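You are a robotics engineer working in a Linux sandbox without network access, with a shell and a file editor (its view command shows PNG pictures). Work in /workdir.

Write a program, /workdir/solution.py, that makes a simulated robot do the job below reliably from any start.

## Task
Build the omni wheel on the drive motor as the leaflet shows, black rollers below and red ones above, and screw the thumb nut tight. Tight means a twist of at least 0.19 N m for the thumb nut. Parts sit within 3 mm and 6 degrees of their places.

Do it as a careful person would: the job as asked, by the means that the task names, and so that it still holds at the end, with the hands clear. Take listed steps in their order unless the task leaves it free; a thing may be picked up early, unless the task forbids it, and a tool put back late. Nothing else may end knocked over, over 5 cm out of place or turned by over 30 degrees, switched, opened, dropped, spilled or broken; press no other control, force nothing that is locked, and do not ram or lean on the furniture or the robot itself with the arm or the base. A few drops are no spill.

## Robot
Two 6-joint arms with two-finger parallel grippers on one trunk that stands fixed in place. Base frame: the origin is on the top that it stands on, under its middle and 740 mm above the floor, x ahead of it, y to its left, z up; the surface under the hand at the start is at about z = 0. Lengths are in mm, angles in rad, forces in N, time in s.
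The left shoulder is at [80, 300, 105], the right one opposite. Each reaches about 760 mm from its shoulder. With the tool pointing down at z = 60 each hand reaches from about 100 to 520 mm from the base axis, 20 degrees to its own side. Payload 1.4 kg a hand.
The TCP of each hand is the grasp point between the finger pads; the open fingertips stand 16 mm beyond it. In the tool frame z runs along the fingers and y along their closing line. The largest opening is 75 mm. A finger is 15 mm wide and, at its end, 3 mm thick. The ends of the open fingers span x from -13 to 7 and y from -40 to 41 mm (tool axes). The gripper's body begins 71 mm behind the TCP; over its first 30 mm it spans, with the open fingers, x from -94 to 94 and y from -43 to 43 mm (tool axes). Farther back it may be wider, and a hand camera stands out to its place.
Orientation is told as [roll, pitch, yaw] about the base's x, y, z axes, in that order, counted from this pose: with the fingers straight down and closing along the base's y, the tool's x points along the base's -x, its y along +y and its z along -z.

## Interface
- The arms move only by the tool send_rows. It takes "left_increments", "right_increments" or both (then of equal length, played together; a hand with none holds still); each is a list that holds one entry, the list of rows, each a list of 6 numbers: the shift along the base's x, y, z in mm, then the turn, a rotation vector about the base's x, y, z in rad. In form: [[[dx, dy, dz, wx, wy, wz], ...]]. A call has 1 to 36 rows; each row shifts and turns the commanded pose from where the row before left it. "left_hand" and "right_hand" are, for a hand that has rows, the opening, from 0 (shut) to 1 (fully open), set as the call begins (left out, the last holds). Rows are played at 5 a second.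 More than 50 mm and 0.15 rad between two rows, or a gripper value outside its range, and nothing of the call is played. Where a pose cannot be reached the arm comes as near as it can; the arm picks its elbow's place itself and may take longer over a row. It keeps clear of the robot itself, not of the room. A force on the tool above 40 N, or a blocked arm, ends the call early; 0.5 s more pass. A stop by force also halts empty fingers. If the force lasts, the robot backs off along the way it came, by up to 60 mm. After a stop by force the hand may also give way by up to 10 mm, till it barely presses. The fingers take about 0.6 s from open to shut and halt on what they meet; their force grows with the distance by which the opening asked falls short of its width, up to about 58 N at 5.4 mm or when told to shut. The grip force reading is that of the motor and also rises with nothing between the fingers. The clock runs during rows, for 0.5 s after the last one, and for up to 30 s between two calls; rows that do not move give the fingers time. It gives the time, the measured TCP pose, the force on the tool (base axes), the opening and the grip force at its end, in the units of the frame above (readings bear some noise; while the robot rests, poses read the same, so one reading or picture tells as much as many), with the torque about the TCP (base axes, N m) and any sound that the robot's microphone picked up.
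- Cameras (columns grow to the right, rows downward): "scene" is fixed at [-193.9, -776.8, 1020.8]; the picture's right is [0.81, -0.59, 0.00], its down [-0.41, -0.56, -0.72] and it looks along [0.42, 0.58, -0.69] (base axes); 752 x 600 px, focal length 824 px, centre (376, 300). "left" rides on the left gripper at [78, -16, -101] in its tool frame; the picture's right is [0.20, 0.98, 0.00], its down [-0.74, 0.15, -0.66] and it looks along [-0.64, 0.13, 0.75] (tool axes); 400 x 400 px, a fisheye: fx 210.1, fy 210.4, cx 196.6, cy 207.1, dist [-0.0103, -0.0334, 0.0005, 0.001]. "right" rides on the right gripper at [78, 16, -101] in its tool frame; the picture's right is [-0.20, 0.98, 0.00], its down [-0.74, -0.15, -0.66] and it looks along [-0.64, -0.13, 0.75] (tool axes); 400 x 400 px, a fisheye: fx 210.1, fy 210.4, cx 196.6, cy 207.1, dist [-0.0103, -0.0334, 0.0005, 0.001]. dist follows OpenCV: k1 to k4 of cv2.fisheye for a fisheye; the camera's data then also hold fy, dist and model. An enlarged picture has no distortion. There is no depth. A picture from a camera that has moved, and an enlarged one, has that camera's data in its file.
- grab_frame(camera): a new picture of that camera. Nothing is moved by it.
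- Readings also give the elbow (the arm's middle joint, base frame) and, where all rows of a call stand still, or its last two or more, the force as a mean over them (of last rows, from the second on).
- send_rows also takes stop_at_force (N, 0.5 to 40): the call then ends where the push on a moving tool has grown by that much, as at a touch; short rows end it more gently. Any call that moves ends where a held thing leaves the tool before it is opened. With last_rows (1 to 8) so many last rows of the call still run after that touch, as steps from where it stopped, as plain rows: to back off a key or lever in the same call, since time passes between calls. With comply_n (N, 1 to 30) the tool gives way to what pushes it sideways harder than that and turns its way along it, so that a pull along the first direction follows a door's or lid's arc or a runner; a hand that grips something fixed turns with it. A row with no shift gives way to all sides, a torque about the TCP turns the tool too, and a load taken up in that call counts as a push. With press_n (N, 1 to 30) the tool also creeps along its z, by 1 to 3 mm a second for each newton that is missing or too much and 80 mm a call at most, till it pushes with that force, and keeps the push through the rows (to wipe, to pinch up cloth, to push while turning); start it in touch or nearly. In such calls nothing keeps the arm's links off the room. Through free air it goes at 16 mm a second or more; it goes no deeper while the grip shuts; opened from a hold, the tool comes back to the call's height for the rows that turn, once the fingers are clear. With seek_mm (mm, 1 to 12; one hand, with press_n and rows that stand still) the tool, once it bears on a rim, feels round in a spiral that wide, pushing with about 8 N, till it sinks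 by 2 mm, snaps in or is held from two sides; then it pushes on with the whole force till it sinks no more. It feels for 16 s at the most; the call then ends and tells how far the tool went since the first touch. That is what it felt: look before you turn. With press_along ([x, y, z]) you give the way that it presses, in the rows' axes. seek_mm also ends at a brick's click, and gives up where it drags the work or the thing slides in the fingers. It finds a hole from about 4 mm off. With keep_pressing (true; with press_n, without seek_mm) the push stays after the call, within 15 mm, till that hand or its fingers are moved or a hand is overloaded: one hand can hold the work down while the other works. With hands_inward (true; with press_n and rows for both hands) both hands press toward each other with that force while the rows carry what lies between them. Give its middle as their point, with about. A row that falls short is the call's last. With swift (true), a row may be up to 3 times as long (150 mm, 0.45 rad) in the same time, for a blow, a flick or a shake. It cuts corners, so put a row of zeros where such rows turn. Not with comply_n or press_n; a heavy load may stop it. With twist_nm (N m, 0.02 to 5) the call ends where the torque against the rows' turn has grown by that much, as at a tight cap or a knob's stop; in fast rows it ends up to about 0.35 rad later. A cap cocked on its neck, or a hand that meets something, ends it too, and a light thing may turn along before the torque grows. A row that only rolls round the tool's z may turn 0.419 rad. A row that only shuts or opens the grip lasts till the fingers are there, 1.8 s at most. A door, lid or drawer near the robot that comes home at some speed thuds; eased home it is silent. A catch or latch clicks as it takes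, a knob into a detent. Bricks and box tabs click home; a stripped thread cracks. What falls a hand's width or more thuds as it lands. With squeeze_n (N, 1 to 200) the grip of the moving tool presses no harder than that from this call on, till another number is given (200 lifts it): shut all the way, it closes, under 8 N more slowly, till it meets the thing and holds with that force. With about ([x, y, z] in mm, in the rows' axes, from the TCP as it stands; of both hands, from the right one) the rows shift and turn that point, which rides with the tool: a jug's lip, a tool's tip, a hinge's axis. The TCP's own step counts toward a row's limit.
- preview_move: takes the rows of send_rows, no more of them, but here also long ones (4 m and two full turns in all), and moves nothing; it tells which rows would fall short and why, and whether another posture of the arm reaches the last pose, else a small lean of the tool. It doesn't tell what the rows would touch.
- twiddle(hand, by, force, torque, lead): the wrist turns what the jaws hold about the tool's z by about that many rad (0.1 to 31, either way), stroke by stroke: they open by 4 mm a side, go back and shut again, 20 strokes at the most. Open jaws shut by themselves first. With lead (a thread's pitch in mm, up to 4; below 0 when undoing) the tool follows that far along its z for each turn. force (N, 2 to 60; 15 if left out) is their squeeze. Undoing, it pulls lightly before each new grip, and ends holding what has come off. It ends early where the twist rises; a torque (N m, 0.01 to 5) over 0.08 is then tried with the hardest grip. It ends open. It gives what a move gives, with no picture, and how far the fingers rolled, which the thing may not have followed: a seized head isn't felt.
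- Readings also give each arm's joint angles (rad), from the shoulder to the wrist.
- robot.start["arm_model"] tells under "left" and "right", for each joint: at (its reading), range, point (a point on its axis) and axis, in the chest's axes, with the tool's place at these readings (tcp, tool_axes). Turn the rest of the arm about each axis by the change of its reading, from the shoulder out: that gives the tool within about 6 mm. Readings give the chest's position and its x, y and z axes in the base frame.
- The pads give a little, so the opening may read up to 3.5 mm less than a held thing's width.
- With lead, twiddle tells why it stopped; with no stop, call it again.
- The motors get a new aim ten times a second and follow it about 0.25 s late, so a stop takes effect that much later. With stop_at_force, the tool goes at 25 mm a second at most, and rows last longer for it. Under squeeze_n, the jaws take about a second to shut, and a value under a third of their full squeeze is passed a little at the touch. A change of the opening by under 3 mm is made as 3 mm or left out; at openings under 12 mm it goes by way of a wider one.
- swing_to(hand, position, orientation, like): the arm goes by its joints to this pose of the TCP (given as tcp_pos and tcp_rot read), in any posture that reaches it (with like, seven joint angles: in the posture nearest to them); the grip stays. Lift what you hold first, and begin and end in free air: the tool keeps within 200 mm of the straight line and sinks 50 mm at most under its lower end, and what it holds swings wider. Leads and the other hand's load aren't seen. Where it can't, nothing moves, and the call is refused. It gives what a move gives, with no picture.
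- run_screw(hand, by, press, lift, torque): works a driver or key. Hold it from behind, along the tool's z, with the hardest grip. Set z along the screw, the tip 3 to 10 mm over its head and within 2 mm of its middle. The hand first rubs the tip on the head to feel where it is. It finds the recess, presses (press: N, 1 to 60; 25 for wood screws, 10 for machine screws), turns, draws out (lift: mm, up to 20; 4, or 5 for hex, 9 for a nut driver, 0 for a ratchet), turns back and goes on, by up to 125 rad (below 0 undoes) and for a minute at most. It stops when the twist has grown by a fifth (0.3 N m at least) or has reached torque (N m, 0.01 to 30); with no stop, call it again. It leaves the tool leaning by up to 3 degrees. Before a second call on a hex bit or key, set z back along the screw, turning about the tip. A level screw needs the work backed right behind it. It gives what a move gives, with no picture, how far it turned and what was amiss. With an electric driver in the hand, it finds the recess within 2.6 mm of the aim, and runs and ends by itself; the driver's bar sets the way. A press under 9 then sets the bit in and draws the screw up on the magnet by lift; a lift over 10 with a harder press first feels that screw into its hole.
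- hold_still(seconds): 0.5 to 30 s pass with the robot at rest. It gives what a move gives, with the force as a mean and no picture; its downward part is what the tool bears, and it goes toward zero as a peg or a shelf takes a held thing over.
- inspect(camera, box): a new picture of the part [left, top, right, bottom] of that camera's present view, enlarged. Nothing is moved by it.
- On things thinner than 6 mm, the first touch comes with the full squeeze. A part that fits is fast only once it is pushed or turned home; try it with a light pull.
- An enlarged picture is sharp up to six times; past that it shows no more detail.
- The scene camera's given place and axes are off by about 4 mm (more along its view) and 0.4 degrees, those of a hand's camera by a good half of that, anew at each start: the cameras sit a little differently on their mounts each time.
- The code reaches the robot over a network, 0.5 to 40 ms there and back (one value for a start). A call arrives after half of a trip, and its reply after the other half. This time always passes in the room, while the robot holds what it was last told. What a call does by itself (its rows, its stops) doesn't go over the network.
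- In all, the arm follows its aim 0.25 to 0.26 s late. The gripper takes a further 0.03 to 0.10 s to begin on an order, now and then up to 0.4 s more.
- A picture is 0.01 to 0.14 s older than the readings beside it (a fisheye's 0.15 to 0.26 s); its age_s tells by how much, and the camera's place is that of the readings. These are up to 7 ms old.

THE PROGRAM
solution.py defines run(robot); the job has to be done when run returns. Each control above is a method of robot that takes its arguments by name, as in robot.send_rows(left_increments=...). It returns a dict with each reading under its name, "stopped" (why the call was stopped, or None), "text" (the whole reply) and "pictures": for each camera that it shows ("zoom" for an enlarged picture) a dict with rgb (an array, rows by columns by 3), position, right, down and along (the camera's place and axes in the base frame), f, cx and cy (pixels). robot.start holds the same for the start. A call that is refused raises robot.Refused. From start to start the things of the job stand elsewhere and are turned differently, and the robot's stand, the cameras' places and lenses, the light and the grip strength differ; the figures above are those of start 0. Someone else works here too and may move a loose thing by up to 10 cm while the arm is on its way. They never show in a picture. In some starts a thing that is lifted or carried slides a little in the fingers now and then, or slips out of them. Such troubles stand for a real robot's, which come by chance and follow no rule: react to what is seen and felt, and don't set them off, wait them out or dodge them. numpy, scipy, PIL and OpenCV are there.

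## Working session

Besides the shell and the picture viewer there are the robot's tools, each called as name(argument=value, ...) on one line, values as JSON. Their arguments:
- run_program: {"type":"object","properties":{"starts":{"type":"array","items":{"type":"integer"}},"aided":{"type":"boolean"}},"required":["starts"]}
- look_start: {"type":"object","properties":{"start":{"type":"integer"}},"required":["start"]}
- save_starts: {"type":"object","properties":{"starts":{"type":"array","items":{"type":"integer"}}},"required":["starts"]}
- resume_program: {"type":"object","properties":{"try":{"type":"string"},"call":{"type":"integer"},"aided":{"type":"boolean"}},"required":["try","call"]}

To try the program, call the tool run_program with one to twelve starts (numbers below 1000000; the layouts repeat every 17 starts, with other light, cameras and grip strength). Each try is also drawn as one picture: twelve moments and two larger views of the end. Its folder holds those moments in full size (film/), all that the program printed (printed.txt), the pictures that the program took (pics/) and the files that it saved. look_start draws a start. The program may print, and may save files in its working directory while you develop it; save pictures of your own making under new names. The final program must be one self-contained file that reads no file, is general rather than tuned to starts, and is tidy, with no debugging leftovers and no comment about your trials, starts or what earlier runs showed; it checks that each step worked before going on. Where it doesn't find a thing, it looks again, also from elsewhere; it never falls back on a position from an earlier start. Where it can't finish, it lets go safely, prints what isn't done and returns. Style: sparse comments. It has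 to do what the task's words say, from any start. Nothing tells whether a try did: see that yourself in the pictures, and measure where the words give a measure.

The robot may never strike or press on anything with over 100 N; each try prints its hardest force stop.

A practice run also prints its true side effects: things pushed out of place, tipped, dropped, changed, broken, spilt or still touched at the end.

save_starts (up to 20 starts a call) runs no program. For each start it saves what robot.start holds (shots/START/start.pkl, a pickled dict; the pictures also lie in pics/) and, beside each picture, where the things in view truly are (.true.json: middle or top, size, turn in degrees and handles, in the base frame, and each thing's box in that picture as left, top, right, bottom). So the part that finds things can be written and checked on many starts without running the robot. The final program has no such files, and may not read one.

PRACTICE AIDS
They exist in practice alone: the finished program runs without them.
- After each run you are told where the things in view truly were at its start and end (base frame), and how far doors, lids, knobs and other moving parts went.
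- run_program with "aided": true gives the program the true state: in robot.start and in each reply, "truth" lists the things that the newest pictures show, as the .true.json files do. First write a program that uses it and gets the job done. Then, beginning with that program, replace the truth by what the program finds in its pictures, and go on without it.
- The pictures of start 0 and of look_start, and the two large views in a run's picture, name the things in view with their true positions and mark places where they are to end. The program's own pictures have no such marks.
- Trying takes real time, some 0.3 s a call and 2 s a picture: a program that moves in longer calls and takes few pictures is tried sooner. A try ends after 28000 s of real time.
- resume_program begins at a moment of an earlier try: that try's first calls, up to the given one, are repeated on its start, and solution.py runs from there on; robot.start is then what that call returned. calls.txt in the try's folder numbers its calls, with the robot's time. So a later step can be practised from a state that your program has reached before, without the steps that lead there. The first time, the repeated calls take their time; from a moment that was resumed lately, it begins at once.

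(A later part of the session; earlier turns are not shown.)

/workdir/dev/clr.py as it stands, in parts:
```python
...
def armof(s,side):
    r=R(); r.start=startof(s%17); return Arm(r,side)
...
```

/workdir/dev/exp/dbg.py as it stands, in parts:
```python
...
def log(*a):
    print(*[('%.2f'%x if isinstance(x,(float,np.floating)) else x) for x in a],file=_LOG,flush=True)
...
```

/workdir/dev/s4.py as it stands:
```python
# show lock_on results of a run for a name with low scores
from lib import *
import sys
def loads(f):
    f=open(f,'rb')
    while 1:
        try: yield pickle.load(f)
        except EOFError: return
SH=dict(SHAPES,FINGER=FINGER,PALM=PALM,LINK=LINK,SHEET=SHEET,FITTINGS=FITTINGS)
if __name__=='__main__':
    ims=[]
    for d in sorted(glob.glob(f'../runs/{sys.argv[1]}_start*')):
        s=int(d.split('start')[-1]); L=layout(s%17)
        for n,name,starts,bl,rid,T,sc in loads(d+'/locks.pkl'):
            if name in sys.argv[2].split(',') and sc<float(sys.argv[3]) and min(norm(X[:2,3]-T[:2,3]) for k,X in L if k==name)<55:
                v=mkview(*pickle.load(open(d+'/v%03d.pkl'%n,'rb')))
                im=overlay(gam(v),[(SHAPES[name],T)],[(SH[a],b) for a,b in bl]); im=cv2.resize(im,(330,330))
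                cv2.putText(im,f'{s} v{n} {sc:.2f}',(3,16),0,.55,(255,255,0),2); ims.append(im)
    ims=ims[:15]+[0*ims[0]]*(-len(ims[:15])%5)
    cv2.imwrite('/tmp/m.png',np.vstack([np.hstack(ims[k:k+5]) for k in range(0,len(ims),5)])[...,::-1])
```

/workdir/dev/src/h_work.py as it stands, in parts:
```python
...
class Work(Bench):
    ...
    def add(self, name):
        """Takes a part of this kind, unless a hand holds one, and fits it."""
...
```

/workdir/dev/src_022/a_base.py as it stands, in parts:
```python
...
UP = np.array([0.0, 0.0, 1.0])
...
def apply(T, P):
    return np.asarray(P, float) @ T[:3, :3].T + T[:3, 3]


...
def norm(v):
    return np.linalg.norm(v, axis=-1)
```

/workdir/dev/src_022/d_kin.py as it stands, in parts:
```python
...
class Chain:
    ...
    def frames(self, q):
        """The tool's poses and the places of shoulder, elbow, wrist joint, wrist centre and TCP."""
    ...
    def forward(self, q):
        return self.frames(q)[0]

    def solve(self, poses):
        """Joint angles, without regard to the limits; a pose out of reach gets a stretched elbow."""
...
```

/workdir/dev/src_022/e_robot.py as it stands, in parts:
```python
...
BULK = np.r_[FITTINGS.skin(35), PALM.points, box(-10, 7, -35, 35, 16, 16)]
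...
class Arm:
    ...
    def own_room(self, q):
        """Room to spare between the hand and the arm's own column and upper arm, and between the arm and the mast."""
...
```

```bash
cd /workdir/runs; grep -v "  fit" 023_start105/log.txt | grep -v "^line\|^twist\|^stroke\|^search\|^seat\|^doubts" | awk '/ADD black/{f=1} f' | grep -v "^  mv" | cut -c1-150 | head -120
```

```text
ADD black call 59 t 74.30 cpu 17.73
PLAN black 1.06 right pitch 10.00 [-3.7  0.   9.5] [46.  -0.5 88.5]
spot rack 0.81 604 [-10.4 -15.7  -3.4   0.2  -2.2   0.7]
pick 20 [ -9.9 -16.1 -33.2  -0.9  -2.7   0.3]
pick 0 [ -3.6  -3.8 -17.3  -1.5  -0.8   0. ]
pick 0 [-1.6 -0.4 -0.   1.5  0.3 -0.1]
pick 0 [ 1.7 -0.   0.4  1.6 -0.3 -0.2]
pick 0 [-1.3  0.1 -0.2  1.6  0.2 -0.1]
gap 25.90 19.20
held [-0.  -0.2  0.  -0.3 -1.5  0.3] 25.90
spot motor 0.71 629 [ 6.5  1.9  3.2  3.3 -1.4 -0.9]
roller left 0.00 [ 0.   0.2  0.4  1.7 -0.2  0.2] read 100.60 [-2.4, -0.9, -2.4]
LIES black [-0.2  0.3 -0.8  0.5 -0.   0.4] 0.86 z 87.67 yaw 18.76
ADD black call 92 t 125.40 cpu 24.80
PLAN black 0.06 right pitch 10.00 [-3.7  0.   9.5] [ 0.5 46.  88.5]
spot rack 0.88 583 [-0.4 -3.2  1.  -0.5 -2.6 -0.2]
pick 20 [ -1.2  -2.9 -33.1  -0.7  -2.8  -0.4]
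pick 0 [ -2.2  -0.  -18.9  -0.2  -0.1  -0.2]
pick 0 [ 1.4 -1.5  1.  -0.4 -0.6 -0.2]
pick 0 [ 0.5  0.1  1.2  0.2 -0.4 -0. ]
gap 25.90 18.70
held [-0.1 -0.1 -0.9 -0.3 -0.1  0.2] 25.90
spot motor 0.71 582 [ 3.1  5.7  3.8  2.5 -2.6  0.2]
roller left 0.00 [ 0.3 -0.2  1.1 -0.   1.6  0.1] read 100.50 [-2.1, -2.4, -1.0]
LIES black [-0.6  0.   0.2  0.   0.1  0.4] 0.84 z 88.66 yaw 18.83
ADD black call 134 t 174.30 cpu 30.43
PLAN black 0.09 right pitch 10.00 [-3.7  0.   9.5] [-46.    0.6  88.5]
spot rack 0.87 572 [ 5.3  9.8  1.7  0.4 -2.8 -0.1]
pick 20 [  2.3   9.1 -33.5   1.5  -2.3   0.3]
pick 0 [ -1.4   0.4 -21.4  -0.1  -0.    0.5]
pick 0 [ 2.5  0.9  3.3  0.3 -0.7 -0.3]
pick 0 [-0.7 -0.5 -1.7 -0.3  0.9 -0.2]
gap 25.90 19.20
held [ 0.5  1.3  1.6 -0.8 -0.1  0.5] 25.90
spot motor 0.71 567 [ 4.4  8.8  8.   3.3 -1.9 -0.1]
roller left 0.00 [-0.1  0.1 -0.2 -2.9 -0.2 -0.2] read 101.30 [-2.2, -2.2, -1.8]
LIES black [-0.3  0.3 -0.5  0.1 -0.   0.3] 0.84 z 87.97 yaw 18.75
ADD black call 170 t 214.40 cpu 35.60
PLAN black 2.39 right pitch 10.00 [-3.7  0.   9.5] [ -0.4 -46.   88.5]
spot rack 0.86 570 [-1.4  1.7  2.6  1.  -2.4 -0.1]
pick 20 [ -4.1   1.6 -36.2   1.2  -2.6   0.3]
pick 0 [ -0.6  -0.6 -19.5  -0.1   0.3  -0.1]
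SHORT ["right hand out of reach, approached as far as the arm can: row 1 (row 1: the arm would meet the robot's body; short by 7.0 mm and 0.0 rad)"]
pick 0 [ -0.7  -0.5 -16.5  -0.1   0.   -0. ]
SHORT ["right hand out of reach, approached as far as the arm can: row 1 (row 1: the arm would meet the robot's body; short by 12.0 mm and 0.017 rad)"
pick 0 [  0.   -0.6 -16.    0.   -0.1  -0.1]
SHORT ["right hand out of reach, approached as far as the arm can: row 1 (row 1: the arm would meet the robot's body; short by 17.0 mm and 0.017 rad)"
pick 0 [  0.   -0.6 -16.1  -0.1  -0.1  -0.1]
SHORT ["right hand out of reach, approached as far as the arm can: row 1 (row 1: the arm would meet the robot's body; short by 20.0 mm and 0.017 rad)"
pick 0 [  0.1  -0.4 -16.1  -0.1  -0.1   0. ]
SHORT ["right hand out of reach, approached as far as the arm can: row 1 (row 1: the arm would meet the robot's body; short by 26.0 mm and 0.035 rad)"
SETBACK the hand does not get to the black
SHORT ["right hand out of reach, approached as far as the arm can: row 1 (row 1: the arm would meet the robot's body; short by 8.0 mm and 0.017 rad)"]
SHORT ["right hand out of reach, approached as far as the arm can: row 1 (row 1: the arm would meet the robot's body; short by 9.0 mm and 0.017 rad)"]
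SURVEY 2s motor [ 305.7 -102.5] 19.14 ('leaflet', array([654., -21.,   0.]), -87) ('rack', array([ 272., -312.,    0.]), 106) ('black', array([ 188., 
ADD black call 194 t 82.50 cpu 40.26
PLAN black 2.18 right pitch 5.00 [-2.9  0.   9.8] [ -0.4 -46.   88.5]
spot rack 0.85 585 [-10.8  -5.8   3.    1.1  -2.1   0.5]
pick 20 [-10.8  -6.3 -22.8   1.6  -2.9   0.8]
SHORT ["right hand out of reach, approached as far as the arm can: row 3 (row 3: the arm would meet the robot's body; short by 4.0 mm and 0.017 rad)"]
pick 0 [ -4.8  -2.5 -23.4   0.5  -0.8   0.4]
SHORT ["right hand out of reach, approached as far as the arm can: row 1 (row 1: the arm would meet the robot's body; short by 21.0 mm and 0.035 rad)"
pick 0 [ -4.9  -2.4 -23.3   0.5  -0.7   0.5]
SHORT ["right hand out of reach, approached as far as the arm can: row 1 (row 1: the arm would meet the robot's body; short by 22.0 mm and 0.035 rad)"
pick 0 [ -4.8  -2.3 -23.4   0.5  -0.8   0.4]
SHORT ["right hand out of reach, approached as far as the arm can: row 1 (row 1: the arm would meet the robot's body; short by 22.0 mm and 0.07 rad)"]
pick 0 [ -4.6  -2.2 -23.4   0.5  -0.7   0.3]
SHORT ["right hand out of reach, approached as far as the arm can: row 1 (row 1: the arm would meet the robot's body; short by 21.0 mm and 0.07 rad)"]
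pick 0 [ -4.5  -2.1 -23.3   0.5  -0.8   0.5]
SHORT ["right hand out of reach, approached as far as the arm can: row 1 (row 1: the arm would meet the robot's body; short by 19.0 mm and 0.087 rad)"
SETBACK the hand does not get to the black
SURVEY 2s motor [ 305.7 -102.5] 19.14 ('leaflet', array([654., -21.,   0.]), -87) ('rack', array([ 272., -312.,    0.]), 106) ('black', array([ 188., 
ADD black call 218 t 82.50 cpu 44.30
PLAN black 2.05 right pitch 15.00 [-4.5  0.   9.1] [ -0.4 -46.   88.5]
spot rack 0.88 506 [-9.7 -7.9  3.8  0.7 -2.5  0.5]
pick 20 [-12.6 -11.8 -27.6  -0.2  -0.6  -1.2]
SHORT ["right hand out of reach, approached as far as the arm can: row 4 (row 4: the arm would meet the robot's body; short by 9.0 mm and 0.0 rad)"]
pick 0 [ -9.2  -3.2 -23.6   0.1   2.9  -1.6]
SHORT ["right hand out of reach, approached as far as the arm can: row 1 (row 1: the arm would meet the robot's body; short by 24.0 mm and 0.052 rad)"
pick 0 [ -9.1  -3.1 -23.6  -0.1   2.9  -1.6]
SHORT ["right hand out of reach, approached as far as the arm can: row 1 (row 1: the arm would meet the robot's body; short by 27.0 mm and 0.07 rad)"]
pick 0 [ -9.   -3.  -23.1  -0.    2.8  -1.6]
SHORT ["right hand out of reach, approached as far as the arm can: row 1 (row 1: the arm would meet the robot's body; short by 31.0 mm and 0.087 rad)"
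pick 0 [ -8.7  -2.9 -22.   -0.1   2.5  -1.6]
SHORT ["right hand out of reach, approached as far as the arm can: row 1 (row 1: the arm would meet the robot's body; short by 30.0 mm and 0.087 rad)"
pick 0 [ -8.4  -3.1 -21.7  -0.1   2.2  -1.7]
SHORT ["right hand out of reach, approached as far as the arm can: row 1 (row 1: the arm would meet the robot's body; short by 32.0 mm and 0.087 rad)"
SETBACK the hand does not get to the black
SHORT ["right hand out of reach, approached as far as the arm can: row 1 (row 1: the arm would meet the robot's body; short by 4.0 mm and 0.017 rad)"]
SETBACK stopped in row 2 (right hand): the arm was blocked (arm near the robot's body); the commanded pose is now the measured one
SHORT ["right hand out of reach, approached as far as the arm can: row 1 (row 1: the arm would meet the robot's body; short by 9.0 mm and 0.017 rad)"]
SHORT ["right hand out of reach, approached as far as the arm can: row 1 (row 1: the arm would meet the robot's body; short by 9.0 mm and 0.035 rad)"]
SURVEY 3s motor [ 305.7 -102.5] 19.14 ('leaflet', array([654., -21.,   0.]), -87) ('rack', array([ 272., -312.,    0.]), 106) ('black', array([ 188., 
ADD black call 244 t 82.50 cpu 48.46
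PLAN black 2.57 right pitch 15.00 [-4.5  0.   9.1] [ -0.4 -46.   88.5]
spot rack 0.87 516 [-10.   -8.2   3.5   0.8  -2.3   0.4]
pick 20 [-10.3 -10.5 -23.4   0.6  -2.8  -0.3]
SHORT ["right hand out of reach, approached as far as the arm can: row 4 (row 4: the arm would meet the robot's body; short by 5.0 mm and 0.017 rad)"]
pick 0 [ -4.6  -3.9 -20.4  -0.4   0.2  -1. ]
SHORT ["right hand out of reach, approached as far as the arm can: row 1 (row 1: the arm would meet the robot's body; short by 20.0 mm and 0.035 rad)"
pick 0 [ -4.6  -3.9 -20.4  -0.5   0.2  -0.9]
SHORT ["right hand out of reach, approached as far as the arm can: row 1 (row 1: the arm would meet the robot's body; short by 22.0 mm and 0.035 rad)"
pick 0 [ -4.6  -3.8 -20.5  -0.4   0.2  -0.9]
SHORT ["right hand out of reach, approached as far as the arm can: row 1 (row 1: the arm would meet the robot's body; short by 23.0 mm and 0.052 rad)"
pick 0 [ -4.6  -3.8 -20.3  -0.4   0.2  -0.9]
SHORT ["right hand out of reach, approached as far as the arm can: row 1 (row 1: the arm would meet the robot's body; short by 22.0 mm and 0.052 rad)"
pick 0 [ -4.6  -3.9 -20.2  -0.4   0.2  -0.9]
SHORT ["right hand out of reach, approached as far as the arm can: row 1 (row 1: the arm would meet the robot's body; short by 22.0 mm and 0.07 rad)"]
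SETBACK the hand does not get to the black
SHORT ["right hand out of reach, approached as far as the arm can: row 1 (row 1: the arm would meet the robot's body; short by 5.0 mm and 0.017 rad)"]
SHORT ["right hand out of reach, approached as far as the arm can: row 1 (row 1: the arm would meet the robot's body; short by 6.0 mm and 0.017 rad)"]
SURVEY 3s motor [ 305.7 -102.5] 19.14 ('leaflet', array([654., -21.,   0.]), -87) ('rack', array([ 272., -312.,    0.]), 106) ('black', array([ 188., 
ADD black call 268 t 82.50 cpu 52.99
PLAN black 2.05 right pitch 15.00 [-4.5  0.   9.1] [ -0.4 -46.   88.5]
spot rack 0.88 512 [-10.2  -8.    3.4   0.6  -2.2   0.5]
pick 20 [-12.7 -12.  -25.2   0.7  -1.5  -1. ]
SHORT ["right hand out of reach, approached as far as the arm can: row 4 (row 4: the arm would meet the robot's body; short by 6.0 mm and 0.0 rad)"]
pick 0 [ -7.5  -4.4 -19.8  -0.4   1.8  -2.1]
SHORT ["right hand out of reach, approached as far as the arm can: row 1 (row 1: the arm would meet the robot's body; short by 26.0 mm and 0.087 rad)"
pick 0 [ -7.4  -4.3 -19.8  -0.3   1.8  -2.1]
```

```bash
cd /workdir/runs; grep -v "  fit" 023_start105/log.txt | awk '/ADD black call 170/{f=1} f' | awk '/ADD blue/{exit} 1' | grep "PLAN\|SETBACK\|spot rack\|^gap\|  mv" | awk '/PLAN/{n=0} {n++; if (n<7 || !/mv/) print}' | cut -c1-150; grep -l "robot's body" 02[0-3]_start*/log.txt; grep -c "SHORT" 02[1-3]_start*/log.txt | grep -v ":0"
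```

```text
PLAN black 2.39 right pitch 10.00 [-3.7  0.   9.5] [ -0.4 -46.   88.5]
  mv right 32 0.00 41 [115.0, -524.1, 2347.2, 1435.3, 1414.4, -1749.4] [-670.6, 28.0, 435.3, -56.1, 12.3, -643.6] [-3.1, 10.6, -9.7, 3.4, -0.5, 0.6] [
spot rack 0.86 570 [-1.4  1.7  2.6  1.  -2.4 -0.1]
  mv right 15.00 0.00 None [106.0, -573.4, 2504.8, 1286.3, 1398.6, -1760.9] [-3.1, -28.6, 83.0, -76.9, -7.7, -6.1] [2.4, -9.4, 3.0, 0.0, 0.0, 0.9] [0.
  mv right 15.00 0.00 None [106.9, -563.2, 2578.2, 1202.2, 1400.5, -1759.7] [-1.5, 19.6, 70.3, -84.2, 1.9, 0.4] [1.9, -12.2, -62.4, 73.5, -1.1, 1.2] [
  mv right 15.00 0.00 None [106.9, -563.9, 2577.2, 1203.7, 1400.9, -1759.6] [-1.8, 11.5, 61.5, -72.0, 1.5, -1.1] [6.7, -11.6, -59.3, 71.2, -0.4, 3.8] 
SETBACK the hand does not get to the black
PLAN black 2.18 right pitch 5.00 [-2.9  0.   9.8] [ -0.4 -46.   88.5]
  mv right 32 0.00 41 [287.3, -590.2, 2378.4, 1353.1, 1483.5, -1567.3] [722.8, -166.8, 952.4, -122.9, -87.5, -1563.7] [-6.5, 12.3, 40.1, -36.2, -3.8, 
spot rack 0.85 585 [-10.8  -5.8   3.    1.1  -2.1   0.5]
  mv right 15.00 0.00 None [229.6, -697.5, 2553.1, 1252.9, 1464.4, -1635.8] [-28.2, -60.8, 66.6, -29.7, -8.5, -35.6] [25.2, 44.5, -30.9, -1.3, 11.6, 3
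  mv right 15.00 0.00 None [234.1, -689.3, 2627.7, 1169.4, 1469.7, -1632.4] [-20.7, -36.3, 105.5, -82.2, -6.3, -28.3] [22.1, 35.7, -105.7, 82.0, 6.3, 
  mv right 15.00 0.00 None [237.2, -689.4, 2627.0, 1169.9, 1469.9, -1630.5] [-19.0, -35.7, 105.0, -81.5, -6.1, -27.0] [18.2, 36.9, -105.0, 81.4, 6.1, 
SETBACK the hand does not get to the black
PLAN black 2.05 right pitch 15.00 [-4.5  0.   9.1] [ -0.4 -46.   88.5]
  mv right 32 0.00 41 [41.2, -551.5, 2354.8, 1402.5, 1316.8, -1821.1] [472.9, -66.0, 918.4, -67.2, -260.6, -1820.6] [-2.9, -24.5, 36.5, -33.4, -16.0, 
spot rack 0.88 506 [-9.7 -7.9  3.8  0.7 -2.5  0.5]
  mv right 15.00 0.00 None [-57.6, -636.4, 2525.5, 1304.3, 1307.2, -1936.0] [-50.9, -28.9, 66.3, -32.1, 3.3, -41.7] [21.0, -20.2, -8.9, -22.3, 3.6, -7
  mv right 15.00 0.00 None [-64.1, -626.1, 2597.6, 1221.9, 1312.3, -1942.6] [-14.0, 17.3, 40.1, -31.7, 0.9, -0.1] [24.1, -29.3, -81.0, 61.1, -4.3, -4.
  mv right 15.00 0.00 None [-62.5, -626.2, 2597.8, 1221.4, 1312.3, -1940.9] [-11.5, 16.6, 40.2, -32.4, 2.3, 2.6] [24.0, -27.9, -79.8, 60.0, -2.6, -4.6
SETBACK the hand does not get to the black
SETBACK stopped in row 2 (right hand): the arm was blocked (arm near the robot's body); the commanded pose is now the measured one
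PLAN black 2.57 right pitch 15.00 [-4.5  0.   9.1] [ -0.4 -46.   88.5]
  mv right 32 0.00 41 [40.7, -551.6, 2354.8, 1402.8, 1316.9, -1822.0] [471.1, -121.1, 927.3, -71.9, -263.2, -1831.1] [1.0, 6.8, 39.9, -34.2, -6.3, -14
spot rack 0.87 516 [-10.   -8.2   3.5   0.8  -2.3   0.4]
  mv right 15.00 0.00 None [-60.8, -634.7, 2525.4, 1304.9, 1306.8, -1937.7] [-55.2, -44.3, 64.5, -30.4, -2.5, -54.8] [24.7, 14.3, -10.8, -10.7, -1.6, 
  mv right 15.00 0.00 None [-59.9, -626.6, 2598.5, 1221.1, 1313.1, -1936.5] [-23.8, -6.2, 83.8, -73.1, 7.8, -6.9] [23.8, 5.7, -83.6, 73.4, -7.8, 6.9] 
  mv right 15.00 0.00 None [-59.1, -627.5, 2598.6, 1221.4, 1313.8, -1936.1] [-23.1, -6.5, 83.7, -73.1, 8.6, -6.5] [22.6, 5.5, -83.3, 72.9, -8.9, 6.2] 
SETBACK the hand does not get to the black
PLAN black 2.05 right pitch 15.00 [-4.5  0.   9.1] [ -0.4 -46.   88.5]
  mv right 32 0.00 41 [40.7, -552.0, 2355.0, 1402.9, 1316.8, -1821.8] [487.1, -94.4, 929.1, -75.3, -269.3, -1813.8] [16.4, -4.4, 37.3, -41.1, -2.4, -1
spot rack 0.88 512 [-10.2  -8.    3.4   0.6  -2.2   0.5]
  mv right 15.00 0.00 None [-59.7, -631.9, 2524.0, 1305.9, 1308.0, -1937.2] [-62.5, -36.4, 64.8, -26.9, -3.4, -56.1] [27.3, -3.2, -0.1, -28.0, -1.6, -
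  mv right 15.00 0.00 None [-57.7, -622.8, 2597.5, 1220.1, 1314.8, -1934.6] [-25.3, 12.4, 73.6, -57.9, 8.5, 11.6] [29.7, -14.0, -73.0, 57.5, -6.7, -9.
  mv right 15.00 0.00 None [-55.1, -623.6, 2597.7, 1220.1, 1315.0, -1932.7] [-27.1, 13.3, 73.2, -57.5, 6.9, 10.9] [28.0, -13.3, -72.8, 56.9, -6.9, -10
SETBACK the hand does not get to the black
SETBACK stopped in row 2 (right hand): the arm was blocked (arm near the robot's body); the commanded pose is now the measured one
PLAN black 3.49 right pitch 30.00 [-6.7  0.   7.7] [ -0.4 -46.   88.5]
  mv right 32 0.00 41 [448.2, -361.0, 2302.0, 1464.3, 2058.5, 1754.5] [-177.9, 306.3, -49.1, -43.0, -112.7, -228.0] [-4.9, 10.8, 2.7, -30.1, -1.3, -23
spot rack 0.77 576 [-15.1  -6.3  -0.1   1.4  -0.8   0.4]
  mv right 15.00 0.00 None [435.4, -444.4, 2487.5, 1323.8, 2051.9, 1722.2] [-4.4, -46.8, 90.4, -54.6, -2.6, -4.6] [-6.5, 4.6, 2.1, -7.6, -6.0, -24.0] 
  mv right 15.00 0.00 None [425.6, -423.1, 2552.8, 1234.6, 2049.8, 1717.2] [-3.2, 16.8, 63.2, -81.6, 3.9, 19.0] [4.2, -9.6, -41.3, 67.2, -2.4, -18.0] 
  mv right 15.00 0.00 None [423.6, -422.4, 2558.8, 1228.5, 2048.0, 1718.6] [-6.1, 10.3, 47.4, -73.4, 0.6, 19.4] [4.3, -11.7, -46.8, 67.4, -1.8, -22.8]
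gap 25.90 19.20
023_start105/log.txt
023_start105/log.txt:43
```

```bash
cd /workdir/runs; head -c 600 023_start105/calls.txt; echo; grep -h "SHORT" 02[1-3]_start*/log.txt | grep -v "robot's body" | cut -c1-250 | head; cat /workdir/dev/qs.py; grep -rn "preview_move" /workdir/dev/exp/*.py | head -3
```

```text
1 0.1 s inspect
2 2.2 s send_rows
3 5.1 s send_rows
4 5.2 s inspect
5 7.3 s send_rows
6 10.2 s send_rows
7 10.2 s grab_frame
8 11.0 s grab_frame
9 13.0 s grab_frame
10 15.7 s swing_to
11 19.3 s send_rows
12 20.0 s swing_to
13 23.2 s send_rows
14 23.3 s grab_frame
15 24.0 s inspect
16 25.1 s inspect
17 25.4 s inspect
18 25.8 s inspect
19 26.4 s inspect
20 26.7 s inspect
21 27.2 s inspect
22 27.4 s inspect
23 28.3 s swing_to
24 32.0 s send_rows
25 32.0 s grab_frame
26 32.5 s inspect
27 35.3 s swing_to
28 38.5 s send_rows
29 38.5 s grab_frame
30 39.1 s inspect
31 41.2 s send_rows
32 41.2 s inspec
from clr import *
d,side=sys.argv[1:3]; arm=armof(int(d.split('start')[-1]),side); p=None
for n in map(int,sys.argv[3:]):
    v=mkview(*pickle.load(open('../runs/'+d+'/v%03d.pkl'%n,'rb'))); T=v.T@inv(arm.mount); q=arm.chain.solve(T)
    print(n,T[:3,3].round(1),q if p is None else ((q-p)*1e3).round()); p=q
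/workdir/dev/exp/e10.py:49:                    rr=robot.preview_move(right_increments=[[offset(U,arm.aim).tolist(),offset(T,U).tolist()]])
```

```bash
cd /workdir/dev; python3 - <<'E'
import glob,re,numpy as np
np.set_printoptions(suppress=True,linewidth=200)
rows=[]
for f in glob.glob('../runs/02[23]_start*/log.txt'):
    for l in open(f):
        if l.startswith('  mv'):
            a=[np.array(eval(x)) for x in re.findall(r'\[.*?\]',l)]
            q=a[0]+a[2]
            if q[2]>2380: rows.append((f[8:20],q.round(),a[2].round()))
rows.sort(key=lambda r:-r[1][2])
seen=set()
for r in rows:
    k=(r[0],tuple((r[1]/60).round()))
    if k not in seen: seen.add(k); print(*r)
import pickle
s=pickle.load(open('../shots/0/start.pkl','rb')); print(s['arm_model']['right']['range'])
E
sed -n 30,70p exp/e10.py
```

```text
023_start104 [ 403. -566. 2586.  856. 1512. -889.] [-2. -1.  2. -2. -2.  0.]
022_start95/ [ 863. -306. 2575.  241. 1583.   23.] [-1.  2.  2.  2.  2. -0.]
022_start70/ [ 418. -556. 2569.  873. 1522. -878.] [ 8. -2. -6.  6.  3.  3.]
023_start105 [ 424. -439. 2567. 1202. 2049. 1713.] [  4. -14.  12. -30.   0.   1.]
023_start105 [ 420. -405. 2560. 1250. 2050. 1719.] [-5. 18.  8. 14.  3.  1.]
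022_start69/ [ 865. -385. 2539.  890. 1757.  776.] [-2.  4. -1. -1.  4. -5.]
022_start95/ [1144. -220. 2535.  263. 2141.  696.] [ 4.  5.  6. -5.  1.  2.]
022_start78/ [1139. -227. 2534.  261. 2142.  692.] [ 1. -0.  1. -2.  0.  1.]
023_start105 [  -27.  -637.  2525.  1277.  1308. -1943.] [ 28. -13. -73.  57.  -7. -10.]
023_start105 [  -32.  -636.  2525.  1278.  1306. -1945.] [ 25. -12. -72.  55.  -8. -10.]
023_start105 [  253.  -656.  2524.  1251.  1476. -1606.] [  18.   33. -104.   82.    6.   25.]
023_start110 [ -334.  -436.  2521.   854.   914. -1158.] [ 3.  5. -3. -2.  2.  2.]
023_start105 [  114.  -576.  2518.  1275.  1400. -1756.] [  7. -12. -59.  71.  -0.   4.]
023_start105 [  -37.  -622.  2516.  1294.  1305. -1930.] [ 23.   5. -83.  73.  -8.   7.]
022_start95/ [ 860. -323. 2514.  326. 1580.   22.] [-3. 21.  3. -7. -1.  0.]
023_start105 [ 430. -433. 2512. 1302. 2047. 1699.] [  4. -10. -41.  67.  -2. -18.]
022_start70/ [ 396. -554. 2503.  953. 1516. -889.] [-2. 17.  0. -5.  1. -0.]
022_start84/ [1326. -321. 2502.  874. 1997. 1317.] [ 2.  2.  0. -1. -1. -2.]
023_start104 [ 393. -565. 2502.  962. 1516. -899.] [-4.  5. -3.  7.  2. -3.]
023_start105 [  -0. -411. 2501.  972. 1726. 1278.] [-2.  5.  1. -1. -2.  4.]
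022_start75/ [ -459.  -442.  2494.   996.  1366. -1177.] [-2. -4.  1.  0.  1.  1.]
022_start69/ [ 869. -424. 2491.  980. 1774.  786.] [ 0.  9.  3. -4. 10.  9.]
023_start109 [ -458.  -425.  2490.   990.  1366. -1175.] [-0. -2.  2. -5. -1. -1.]
023_start109 [ -458.  -423.  2489.  1000.  1371. -1174.] [-3.  4.  1.  4. -0. -1.]
023_start107 [ 171. -379. 2481. 1040. 1748. 1727.] [ 4.  7. -1.  2. -1.  1.]
022_start78/ [1143. -275. 2479.  363. 2142.  692.] [ 2. -2. -0.  2. -1.  2.]
023_start108 [ 928. -310. 2470.  828. 1806.  976.] [ 2.  2. -0. -2.  2.  4.]
022_start95/ [1140. -266. 2470.  367. 2133.  691.] [-0.  4. -4. -1. -8. -2.]
023_start107 [-381. -345. 2468.  927. 1740. 1167.] [ 4. 20. -1. -2.  3. -2.]
023_start107 [-381. -371. 2468.  932. 1740. 1168.] [ 2. -0.  1. -2. -0. -1.]
023_start110 [ -336.  -458.  2456.   949.   907. -1159.] [ 3.  7.  1. -2. -4.  2.]
022_start95/ [ 863. -383. 2448.  435. 1582.   21.] [-1. -3.  1.  6. -1. -1.]
023_start105 [ 428. -480. 2447. 1382. 2052. 1723.] [ 2.  3. 13. -8. -0.  4.]
023_start104 [ 401. -600. 2446. 1032. 1510. -891.] [ -3. -10.  10.   2.  -2.  -4.]
023_start105 [  173.  -297.  2444.   897.  1380. -1699.] [ 0.  3.  9.  1.  3. -2.]
023_start101 [-733. -382. 2442.  924. 1742. 1069.] [-3. -2.  4. -5. -2. -4.]
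022_start84/ [1324. -352. 2441.  972. 1998. 1314.] [ 1.  6. -1.  2. -1. -1.]
022_start78/ [1259. -284. 2437.  725. 1916.  933.] [-0. -0.  2. -1. -6.  4.]
022_start84/ [-720. -379. 2436.  932. 1748. 1082.] [ 3.  1. -3.  5.  2.  6.]
023_start112 [1268. -284. 2436.  732. 1916.  938.] [ 4. -4.  5.  1. -6.  4.]
022_start77/ [ 211. -290. 2434.  889. 1719. 1222.] [ 2. 14.  2. -1. -1.  4.]
022_start95/ [1264. -276. 2431.  731. 1917.  934.] [-1.  3.  3. -5. -6. -0.]
023_start105 [   6. -435. 2430. 1062. 1730. 1286.] [-2. -4.  1.  4. -1.  5.]
022_start75/ [ -459.  -451.  2427.  1092.  1365. -1181.] [-1. 12. -1.  6. -0. -2.]
022_start77/ [ 162. -284. 2425.  895. 1664. 1168.] [-2.  5.  2. -0. -5. -3.]
022_start70/ [ 416. -583. 2423. 1045. 1520. -880.] [-3. -3.  5. -0. -2. -3.]
023_start111 [ 179. -304. 2423.  895. 1687. 1173.] [ 2. -4.  1. -4. -2. -0.]
023_start109 [ -454.  -440.  2421.  1089.  1372. -1181.] [ 7. 14. -3.  1. -0. -2.]
022_start78/ [1135. -303. 2421.  454. 2136.  686.] [-5. -2.  8. -2. -6. -6.]
022_start95/ [1140. -310. 2419.  454. 2138.  690.] [-1. -3.  6.  0. -1. -2.]
023_start105 [  281.  -578.  2418.  1317.  1480. -1570.] [ -6.  12.  40. -36.  -4.  -2.]
022_start100 [1247. -186. 2413.  345. 1309. -395.] [-2.  4. -5.  2. -1. -6.]
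023_start101 [ 884. -203. 2412.  808. 1776.  887.] [-4. -0.  1. -5. -2. -0.]
023_start108 [ 926. -342. 2410.  916. 1807.  973.] [ 6. -2.  5. -6.  4.  7.]
023_start107 [ 173. -404. 2410. 1129. 1754. 1738.] [ 8.  2. -4.  4.  4.  9.]
022_start95/ [ 867. -159. 2409.  426. 1584.   23.] [  2.  -7. -25.  24.   3.   2.]
023_start105 [-451. -257. 2406.  833. 1694.  811.] [ 6. -1.  1.  1.  4.  4.]
022_start95/ [ 866. -382. 2406.  512. 1585.   20.] [-3.  0. 14. -9. -4. -5.]
022_start78/ [1142. -350. 2406.  544. 2139.  718.] [  1.  21.  -4.   2. -14.  -2.]
023_start105 [-458. -256. 2405.  839. 1686.  808.] [ 1.  3. -0. 10. -2. -1.]
022_start95/ [1138. -350. 2404.  542. 2127.  703.] [  0.  16.  -4.  10. -21.  -5.]
022_start69/ [ 861. -441. 2403. 1070. 1751.  775.] [-1. -9.  1.  1.  0. -2.]
023_start105 [   42.  -545.  2395.  1369.  1311. -1836.] [  1.   7.  40. -34.  -6. -14.]
023_start107 [-382. -380. 2395. 1024. 1744. 1169.] [-3.  5. -6.  8.  2. -3.]
023_start110 [-377. -226. 2394.  985. 1735. 1472.] [-5.  9. -4.  3. -1. -5.]
023_start105 [   38.  -576.  2391.  1369.  1301. -1859.] [ -3. -24.  36. -33. -16. -38.]
023_start110 [ -337.  -469.  2381.  1043.   913. -1164.] [-1.  1.  3.  9.  2. -2.]
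[[-2.58309, 3.01942], [-1.53589, 2.05949], [0.0, 0.0], [0.03491, 3.05433], [-1.53589, 1.53589], [0.03491, 3.10669], [-2.05949, 2.05949]]
        arm.grip(47,4)
        if k<3 or k%6==0 or stops: look()
        tell(self.robot,arm.side,'nut','motor')
        if stops>5: break
        a1=-yaw_of(inv(X0)@arm.T@inv(tool)); X1=alike('nut',self.seen@nut.T,self.seen@turn)
        arm.follow([arm.chain.solve(X1@turned(2,-a)@tool) for a in np.linspace(a1,0,int(abs(a1)/.13)+2)[1:]],45)
        look(); e=offset(alike('nut',self.seen@nut.T,self.seen@turn)@tool,arm.T); log('  err',o6(e))
        if norm(e[:3])>2: arm.trim(arm.T[:3,3],e[:3]); look()
    arm.glide(shifted(arm.T,50*UP))
Work.tighten=tighten
def previews(w,robot):
    arm=w.arms[1]; out=[]
    for r in(90,120,150,180,210,240):
        for lean in(-20,0,15,30):
            for roll in(0,50,100):
                for z in(25,):
                    T=upright(arm.chain.foot,0)@pose([r,0,z],rot([0,-lean*DEG,0])@DOWN@rot([0,0,roll*DEG]))
                    if arm.chain.slack(arm.chain.solve(T))<.02: continue
                    U=shifted(T,80*UP)
                    rr=robot.preview_move(right_increments=[[offset(U,arm.aim).tolist(),offset(T,U).tolist()]])
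                    out.append((r,lean,roll,T,rr['text'])); log('PV',r,lean,roll,rr['text'][:260].replace('\n',' '))
    pickle.dump(out,open('pv.pkl','wb'))
def run(robot):
    w=Work(robot); x=[t for t in robot.start['truth'] if t['name'].startswith('drive')][0]['centre'][0]
    if x==304: return previews(w,robot)
    cheat(w,robot)
    for name in (['white','blue','yellow','nut'] if x in(306,332) else ['white']+['black']*4+['blue']+['red']*4+['yellow']):
        for k in range(3):
            try: w.add(name); break
            except Setback as e:
                log('SETBACK',e); print(name,e)
                if not w.load: w.arm.grip(OPENING[name][0])
                w.arm.glide(shifted(w.arm.T,40*UP))
        else: return
        tell(robot,w.arm.side,name,'motor')
```

```bash
cd /workdir/dev; cat clr.py | head -20; cat > ob.py <<'E'
from clr import *
arm=armof(0,'right')
def parts(q):
    T,joints=arm.chain.frames(np.array([q])); hand=apply(T[0],BULK); foot=arm.chain.foot; out=[]
    for a,b in ((foot,foot+105*UP),(joints[0,0],joints[0,1])):
        d=hand-a; t=np.clip(d@(b-a)/((b-a)@(b-a)),0,1); r=norm(d-t[:,None]*(b-a)); out+=[r.min().round(),BULK[r.argmin()].round()]
    return out
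for tag,q in [('B',[-27,-637,2525,1277,1308,-1943]),('B',[253,-656,2524,1251,1476,-1606]),('B',[114,-576,2518,1275,1400,-1756]),('B',[-37,-622,2516,1294,1305,-1930]),('?',[430,-433,2512,1302,2047,1699]),
  ('ok',[424,-439,2567,1202,2049,1713]),('ok',[420,-405,2560,1250,2050,1719]),('ok',[403,-566,2586,856,1512,-889]),('ok',[863,-306,2575,241,1583,23]),('ok',[865,-385,2539,890,1757,776]),('ok',[428,-480,2447,1382,2052,1723]),('ok',[-334,-436,2521,854,914,-1158]),('ok',[281,-578,2418,1317,1480,-1570])]:
    q=np.array(q)/1e3; print(tag,q,arm.own_room(q[None]),parts(q),arm.chain.forward(q)[:3,3]-arm.chain.foot)
print(arm.chain.links)
import glob
for f in glob.glob('../runs/*/pv.pkl'):
    for r,lean,roll,T,t in pickle.load(open(f,'rb')):
        q=arm.chain.solve(T)
        if r<=150: print(r,lean,roll,q,arm.own_room(q[None]),parts(q)[::2],t[:150].replace('\n',' '))
E
python3 ob.py
```

```text
# clr.py RUNDIR view side : where is the hand against the last surveyed world
from lib import *
from s4 import loads,SH
import sys,types
class R: pass
def armof(s,side):
    r=R(); r.start=startof(s%17); return Arm(r,side)
def draw(clouds,c,span=220):
    ims=[]
    for (i,j) in ((1,0),(0,2),(1,2)):
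        im=np.full((440,440,3),255,np.uint8)
        for P,col in clouds:
            u=((P[:,i]-c[i])*(-1 if i==1 else 1)/span*220+220).astype(int); v=(220-(P[:,j]-c[j])/span*220).astype(int); k=(u>=0)&(u<440)&(v>=0)&(v<440); im[v[k],u[k]]=col
        ims.append(im)
    return np.hstack(ims)
if __name__=='__main__':
    ims=[]
    for a in sys.argv[1:]:
        d,n,side=a.split(':'); n=int(n); s=int(d.split('start')[-1]); d='../runs/'+d
        arm=armof(s,side); v=mkview(*pickle.load(open(d+'/v%03d.pkl'%n,'rb'))); T=v.T@inv(arm.mount); q=arm.chain.solve(T)
B [-0.03 -0.64  2.52  1.28  1.31 -1.94] [5.35] [np.float64(83.0), array([-94.,  43., -68.]), np.float64(72.0), array([-94.,  43., -68.])] [124.78   0.32  52.35]
B [ 0.25 -0.66  2.52  1.25  1.48 -1.61] [6.77] [np.float64(85.0), array([-10.,  35.,  16.]), np.float64(70.0), array([  6.,  43., -68.])] [121.13   2.42  56.28]
B [ 0.11 -0.58  2.52  1.27  1.4  -1.76] [1.04] [np.float64(79.0), array([-10.,  35.,  16.]), np.float64(71.0), array([-30.,  25., -58.])] [116.77  -1.01  48.37]
B [-0.04 -0.62  2.52  1.29  1.3  -1.93] [6.79] [np.float64(85.0), array([-10.,  35.,  16.]), np.float64(72.0), array([-30.,  25., -58.])] [121.68  -0.5   52.98]
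? [ 0.43 -0.43  2.51  1.3   2.05  1.7 ] [-6.92] [np.float64(72.0), array([  7., -35.,  16.]), np.float64(53.0), array([  6., -43., -68.])] [107.02   7.82  41.69]
ok [ 0.42 -0.44  2.57  1.2   2.05  1.71] [-0.33] [np.float64(78.0), array([  6., -43., -68.]), np.float64(60.0), array([  6., -43., -68.])] [114.28   9.99  26.85]
ok [ 0.42 -0.41  2.56  1.25  2.05  1.72] [-9.37] [np.float64(69.0), array([  7., -35.,  16.]), np.float64(53.0), array([  6., -43., -68.])] [103.88   4.65  27.68]
ok [ 0.4  -0.57  2.59  0.86  1.51 -0.89] [15.52] [np.float64(94.0), array([  61.,   33., -112.]), np.float64(79.0), array([  61.,   33., -112.])] [158.57  41.18  34.75]
ok [ 0.86 -0.31  2.58  0.24  1.58  0.02] [44.75] [np.float64(123.0), array([  95.,  -11., -125.]), np.float64(109.0), array([  95.,  -11., -125.])] [178.41 206.88  25.39]
ok [ 0.86 -0.39  2.54  0.89  1.76  0.78] [0.15] [np.float64(78.0), array([ 95., -33., -85.]), np.float64(66.0), array([  78.,  -33., -105.])] [ 98.28 114.45  19.88]
ok [ 0.43 -0.48  2.45  1.38  2.05  1.72] [-2.3] [np.float64(76.0), array([  7., -35.,  16.]), np.float64(58.0), array([  6., -43., -68.])] [110.59   8.16  62.33]
ok [-0.33 -0.44  2.52  0.85  0.91 -1.16] [38.36] [np.float64(116.0), array([ 95.,  33., -85.]), np.float64(100.0), array([  61.,   33., -112.])] [193.31   6.66  46.99]
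ok [ 0.28 -0.58  2.42  1.32  1.48 -1.57] [12.56] [np.float64(91.0), array([-10.,  35.,  16.]), np.float64(84.0), array([  6.,  43., -68.])] [127.21   6.86  75.29]
[[ 20.    -0.01 105.1 ]
 [ -0.03  -0.   264.01]
 [-60.05   0.09 245.01]
 [  0.    -0.07  74.06]
 [ 43.94  -0.03 166.31]]
90 -20 0 [ 0.   -0.08  2.45  1.13  1.57  0.  ] [-43.46] [np.float64(45.0), np.float64(17.0)] right hand would fall short: row 2 (row 2: the arm would meet the robot's body; short by 59.0 mm and 0.0 rad; no clear posture reaches the last pose f
90 -20 50 [-0.19 -0.14  2.47  1.16  1.64  0.69] [-20.67] [np.float64(57.0), np.float64(50.0)] right hand would fall short: row 1, 2 (row 1: the arm would meet the robot's body; short by 11.0 mm and 0.035 rad; another posture of the arm reaches 
90 -20 100 [-0.3  -0.31  2.54  1.25  1.67  1.46] [-27.67] [np.float64(50.0), np.float64(58.0)] right hand would fall short: row 1, 2 (row 1: joint 4 at its end (1 is at the shoulder); short by 33.0 mm and 0.227 rad; no clear posture reaches the 
90 0 0 [ 0.   -0.51  2.6   1.05  1.57  0.  ] [-64.55] [np.float64(13.0), np.float64(11.0)] right hand would fall short: row 1, 2 (row 1: the arm would meet the robot's body; short by 7.0 mm and 0.0 rad; no clear posture reaches the last pose
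90 0 50 [-0.28 -0.57  2.63  1.08  1.57  0.6 ] [-41.57] [np.float64(36.0), np.float64(32.0)] right hand would fall short: row 1, 2 (row 1: the arm would meet the robot's body; short by 11.0 mm and 0.035 rad; no clear posture reaches the last p
90 0 100 [-0.48 -0.74  2.69  1.19  1.57  1.26] [-27.71] [np.float64(50.0), np.float64(40.0)] right hand would fall short: row 1, 2 (row 1: the arm would meet the robot's body; short by 23.0 mm and 0.157 rad; no clear posture reaches the last p
90 15 0 [ 0.   -0.87  2.71  1.04  1.57  0.  ] [-64.16] [np.float64(14.0), np.float64(11.0)] right hand would fall short: row 1, 2 (row 1: the arm would meet the robot's body; short by 31.0 mm and 0.035 rad; no clear posture reaches the last p
90 15 50 [-0.42 -0.91  2.73  1.08  1.46  0.46] [-51.62] [np.float64(26.0), np.float64(19.0)] right hand would fall short: row 1, 2 (row 1: the arm would meet the robot's body; short by 15.0 mm and 0.052 rad; no clear posture reaches the last p
90 15 100 [-0.83 -1.03  2.78  1.22  1.38  0.93] [-48.17] [np.float64(30.0), np.float64(23.0)] right hand would fall short: row 1, 2 (row 1: the arm would meet the robot's body; short by 31.0 mm and 0.209 rad; no clear posture reaches the last p
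90 30 0 [ 0.01 -1.28  2.79  1.11  1.57  0.01] [-65.91] [np.float64(12.0), np.float64(16.0)] right hand would fall short: row 1, 2 (row 1: the arm would meet the robot's body; short by 65.0 mm and 0.14 rad; no clear posture reaches the last po
90 30 50 [-0.82 -1.22  2.81  1.18  1.2   0.12] [-53.36] [np.float64(25.0), np.float64(12.0)] right hand would fall short: row 1, 2 (row 1: the arm would meet the robot's body; short by 26.0 mm and 0.105 rad; no clear posture reaches the last p
90 30 100 [-1.57 -1.05  2.85  1.34  1.05  0.17] [-61.67] [np.float64(16.0), np.float64(13.0)] right hand would fall short: row 1, 2 (row 1: the arm would meet the robot's body; short by 47.0 mm and 0.332 rad; no clear posture reaches the last p
120 -20 0 [0.   0.03 2.33 1.12 1.57 0.  ] [-19.99] [np.float64(69.0), np.float64(40.0)] every row is in reach
120 -20 50 [-0.16 -0.03  2.37  1.14  1.63  0.72] [8.46] [np.float64(86.0), np.float64(73.0)] every row is in reach
120 -20 100 [-0.25 -0.18  2.45  1.21  1.65  1.51] [2.28] [np.float64(80.0), np.float64(87.0)] right hand would fall short: row 1 (row 1: joint 4 at its end (1 is at the shoulder); short by 17.0 mm and 0.14 rad; another posture of the arm reache
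120 0 0 [ 0.   -0.36  2.52  0.98  1.57  0.  ] [-50.38] [np.float64(28.0), np.float64(13.0)] right hand would fall short: row 2 (row 2: the arm would meet the robot's body; short by 59.0 mm and 0.0 rad; no clear posture reaches the last pose f
120 0 50 [-0.22 -0.42  2.56  1.    1.57  0.65] [-16.85] [np.float64(61.0), np.float64(47.0)] every row is in reach
120 0 100 [-0.37 -0.58  2.63  1.09  1.57  1.38] [1.58] [np.float64(80.0), np.float64(64.0)] right hand would fall short: row 2 (row 2: the arm would meet the robot's body; short by 66.0 mm and 0.0 rad; no clear posture reaches the last pose f
120 15 0 [ 0.   -0.7   2.66  0.91  1.57  0.  ] [-66.77] [np.float64(11.0), np.float64(14.0)] right hand would fall short: row 1, 2 (row 1: the arm would meet the robot's body; short by 11.0 mm and 0.017 rad; no clear posture reaches the last p
120 15 50 [-0.31 -0.75  2.69  0.94  1.49  0.57] [-34.73] [np.float64(43.0), np.float64(35.0)] right hand would fall short: row 2 (row 2: the arm would meet the robot's body; short by 54.0 mm and 0.0 rad; no clear posture reaches the last pose f
120 15 100 [-0.56 -0.9   2.76  1.05  1.43  1.21] [-19.86] [np.float64(58.0), np.float64(47.0)] right hand would fall short: row 1, 2 (row 1: the arm would meet the robot's body; short by 6.0 mm and 0.052 rad; no clear posture reaches the last po
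120 30 0 [ 0.   -1.08  2.79  0.91  1.57  0.  ] [-66.44] [np.float64(12.0), np.float64(12.0)] right hand would fall short: row 1, 2 (row 1: the arm would meet the robot's body; short by 41.0 mm and 0.105 rad; no clear posture reaches the last p
120 30 50 [-0.5  -1.1   2.81  0.96  1.33  0.43] [-52.15] [np.float64(26.0), np.float64(29.0)] right hand would fall short: row 1, 2 (row 1: the arm would meet the robot's body; short by 4.0 mm and 0.017 rad; no clear posture reaches the last po
120 30 100 [-0.96 -1.16  2.87  1.11  1.15  0.85] [-36.74] [np.float64(41.0), np.float64(40.0)] right hand would fall short: row 1, 2 (row 1: the arm would meet the robot's body; short by 21.0 mm and 0.175 rad; no clear posture reaches the last p
150 -20 0 [0.   0.14 2.21 1.14 1.57 0.  ] [5.21] [np.float64(96.0), np.float64(65.0)] every row is in reach
150 -20 50 [-0.14  0.09  2.25  1.15  1.62  0.74] [33.14] [np.float64(114.0), np.float64(93.0)] every row is in reach
150 -20 100 [-0.21 -0.06  2.34  1.2   1.64  1.55] [32.26] [np.float64(110.0), np.float64(116.0)] right hand would fall short: row 1 (row 1: joint 4 at its end (1 is at the shoulder); short by 5.0 mm and 0.035 rad; another posture of the arm reache
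150 0 0 [ 0.   -0.23  2.43  0.94  1.57  0.  ] [-23.19] [np.float64(56.0), np.float64(37.0)] right hand would fall short: row 2 (row 2: the arm would meet the robot's body; short by 26.0 mm and 0.0 rad; no clear posture reaches the last pose f
150 0 50 [-0.19 -0.28  2.47  0.95  1.57  0.69] [4.03] [np.float64(82.0), np.float64(71.0)] every row is in reach
150 0 100 [-0.29 -0.43  2.56  1.01  1.57  1.45] [31.25] [np.float64(109.0), np.float64(92.0)] every row is in reach
150 15 0 [ 0.   -0.53  2.6   0.81  1.57  0.  ] [-46.88] [np.float64(31.0), np.float64(14.0)] right hand would fall short: row 2 (row 2: the arm would meet the robot's body; short by 72.0 mm and 0.0 rad; no clear posture reaches the last pose f
150 15 50 [-0.24 -0.58  2.64  0.83  1.51  0.64] [-14.91] [np.float64(63.0), np.float64(53.0)] every row is in reach
150 15 100 [-0.41 -0.74  2.73  0.91  1.47  1.35] [9.58] [np.float64(88.0), np.float64(72.0)] right hand would fall short: row 2 (row 2: the arm would meet the robot's body; short by 34.0 mm and 0.0 rad; another posture of the arm reaches the l
150 30 0 [ 0.   -0.88  2.76  0.74  1.57  0.  ] [-66.22] [np.float64(12.0), np.float64(18.0)] right hand would fall short: row 1, 2 (row 1: the arm would meet the robot's body; short by 21.0 mm and 0.07 rad; no clear posture reaches the last po
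150 30 50 [-0.35 -0.92  2.8   0.77  1.4   0.57] [-37.39] [np.float64(41.0), np.float64(35.0)] every row is in reach
150 30 100 [-0.62 -1.06  2.88  0.88  1.28  1.19] [-7.73] [np.float64(70.0), np.float64(63.0)] right hand would fall short: row 2 (row 2: the arm would meet the robot's body; short by 79.0 mm and 0.0 rad; no clear posture reaches the last pose f
```

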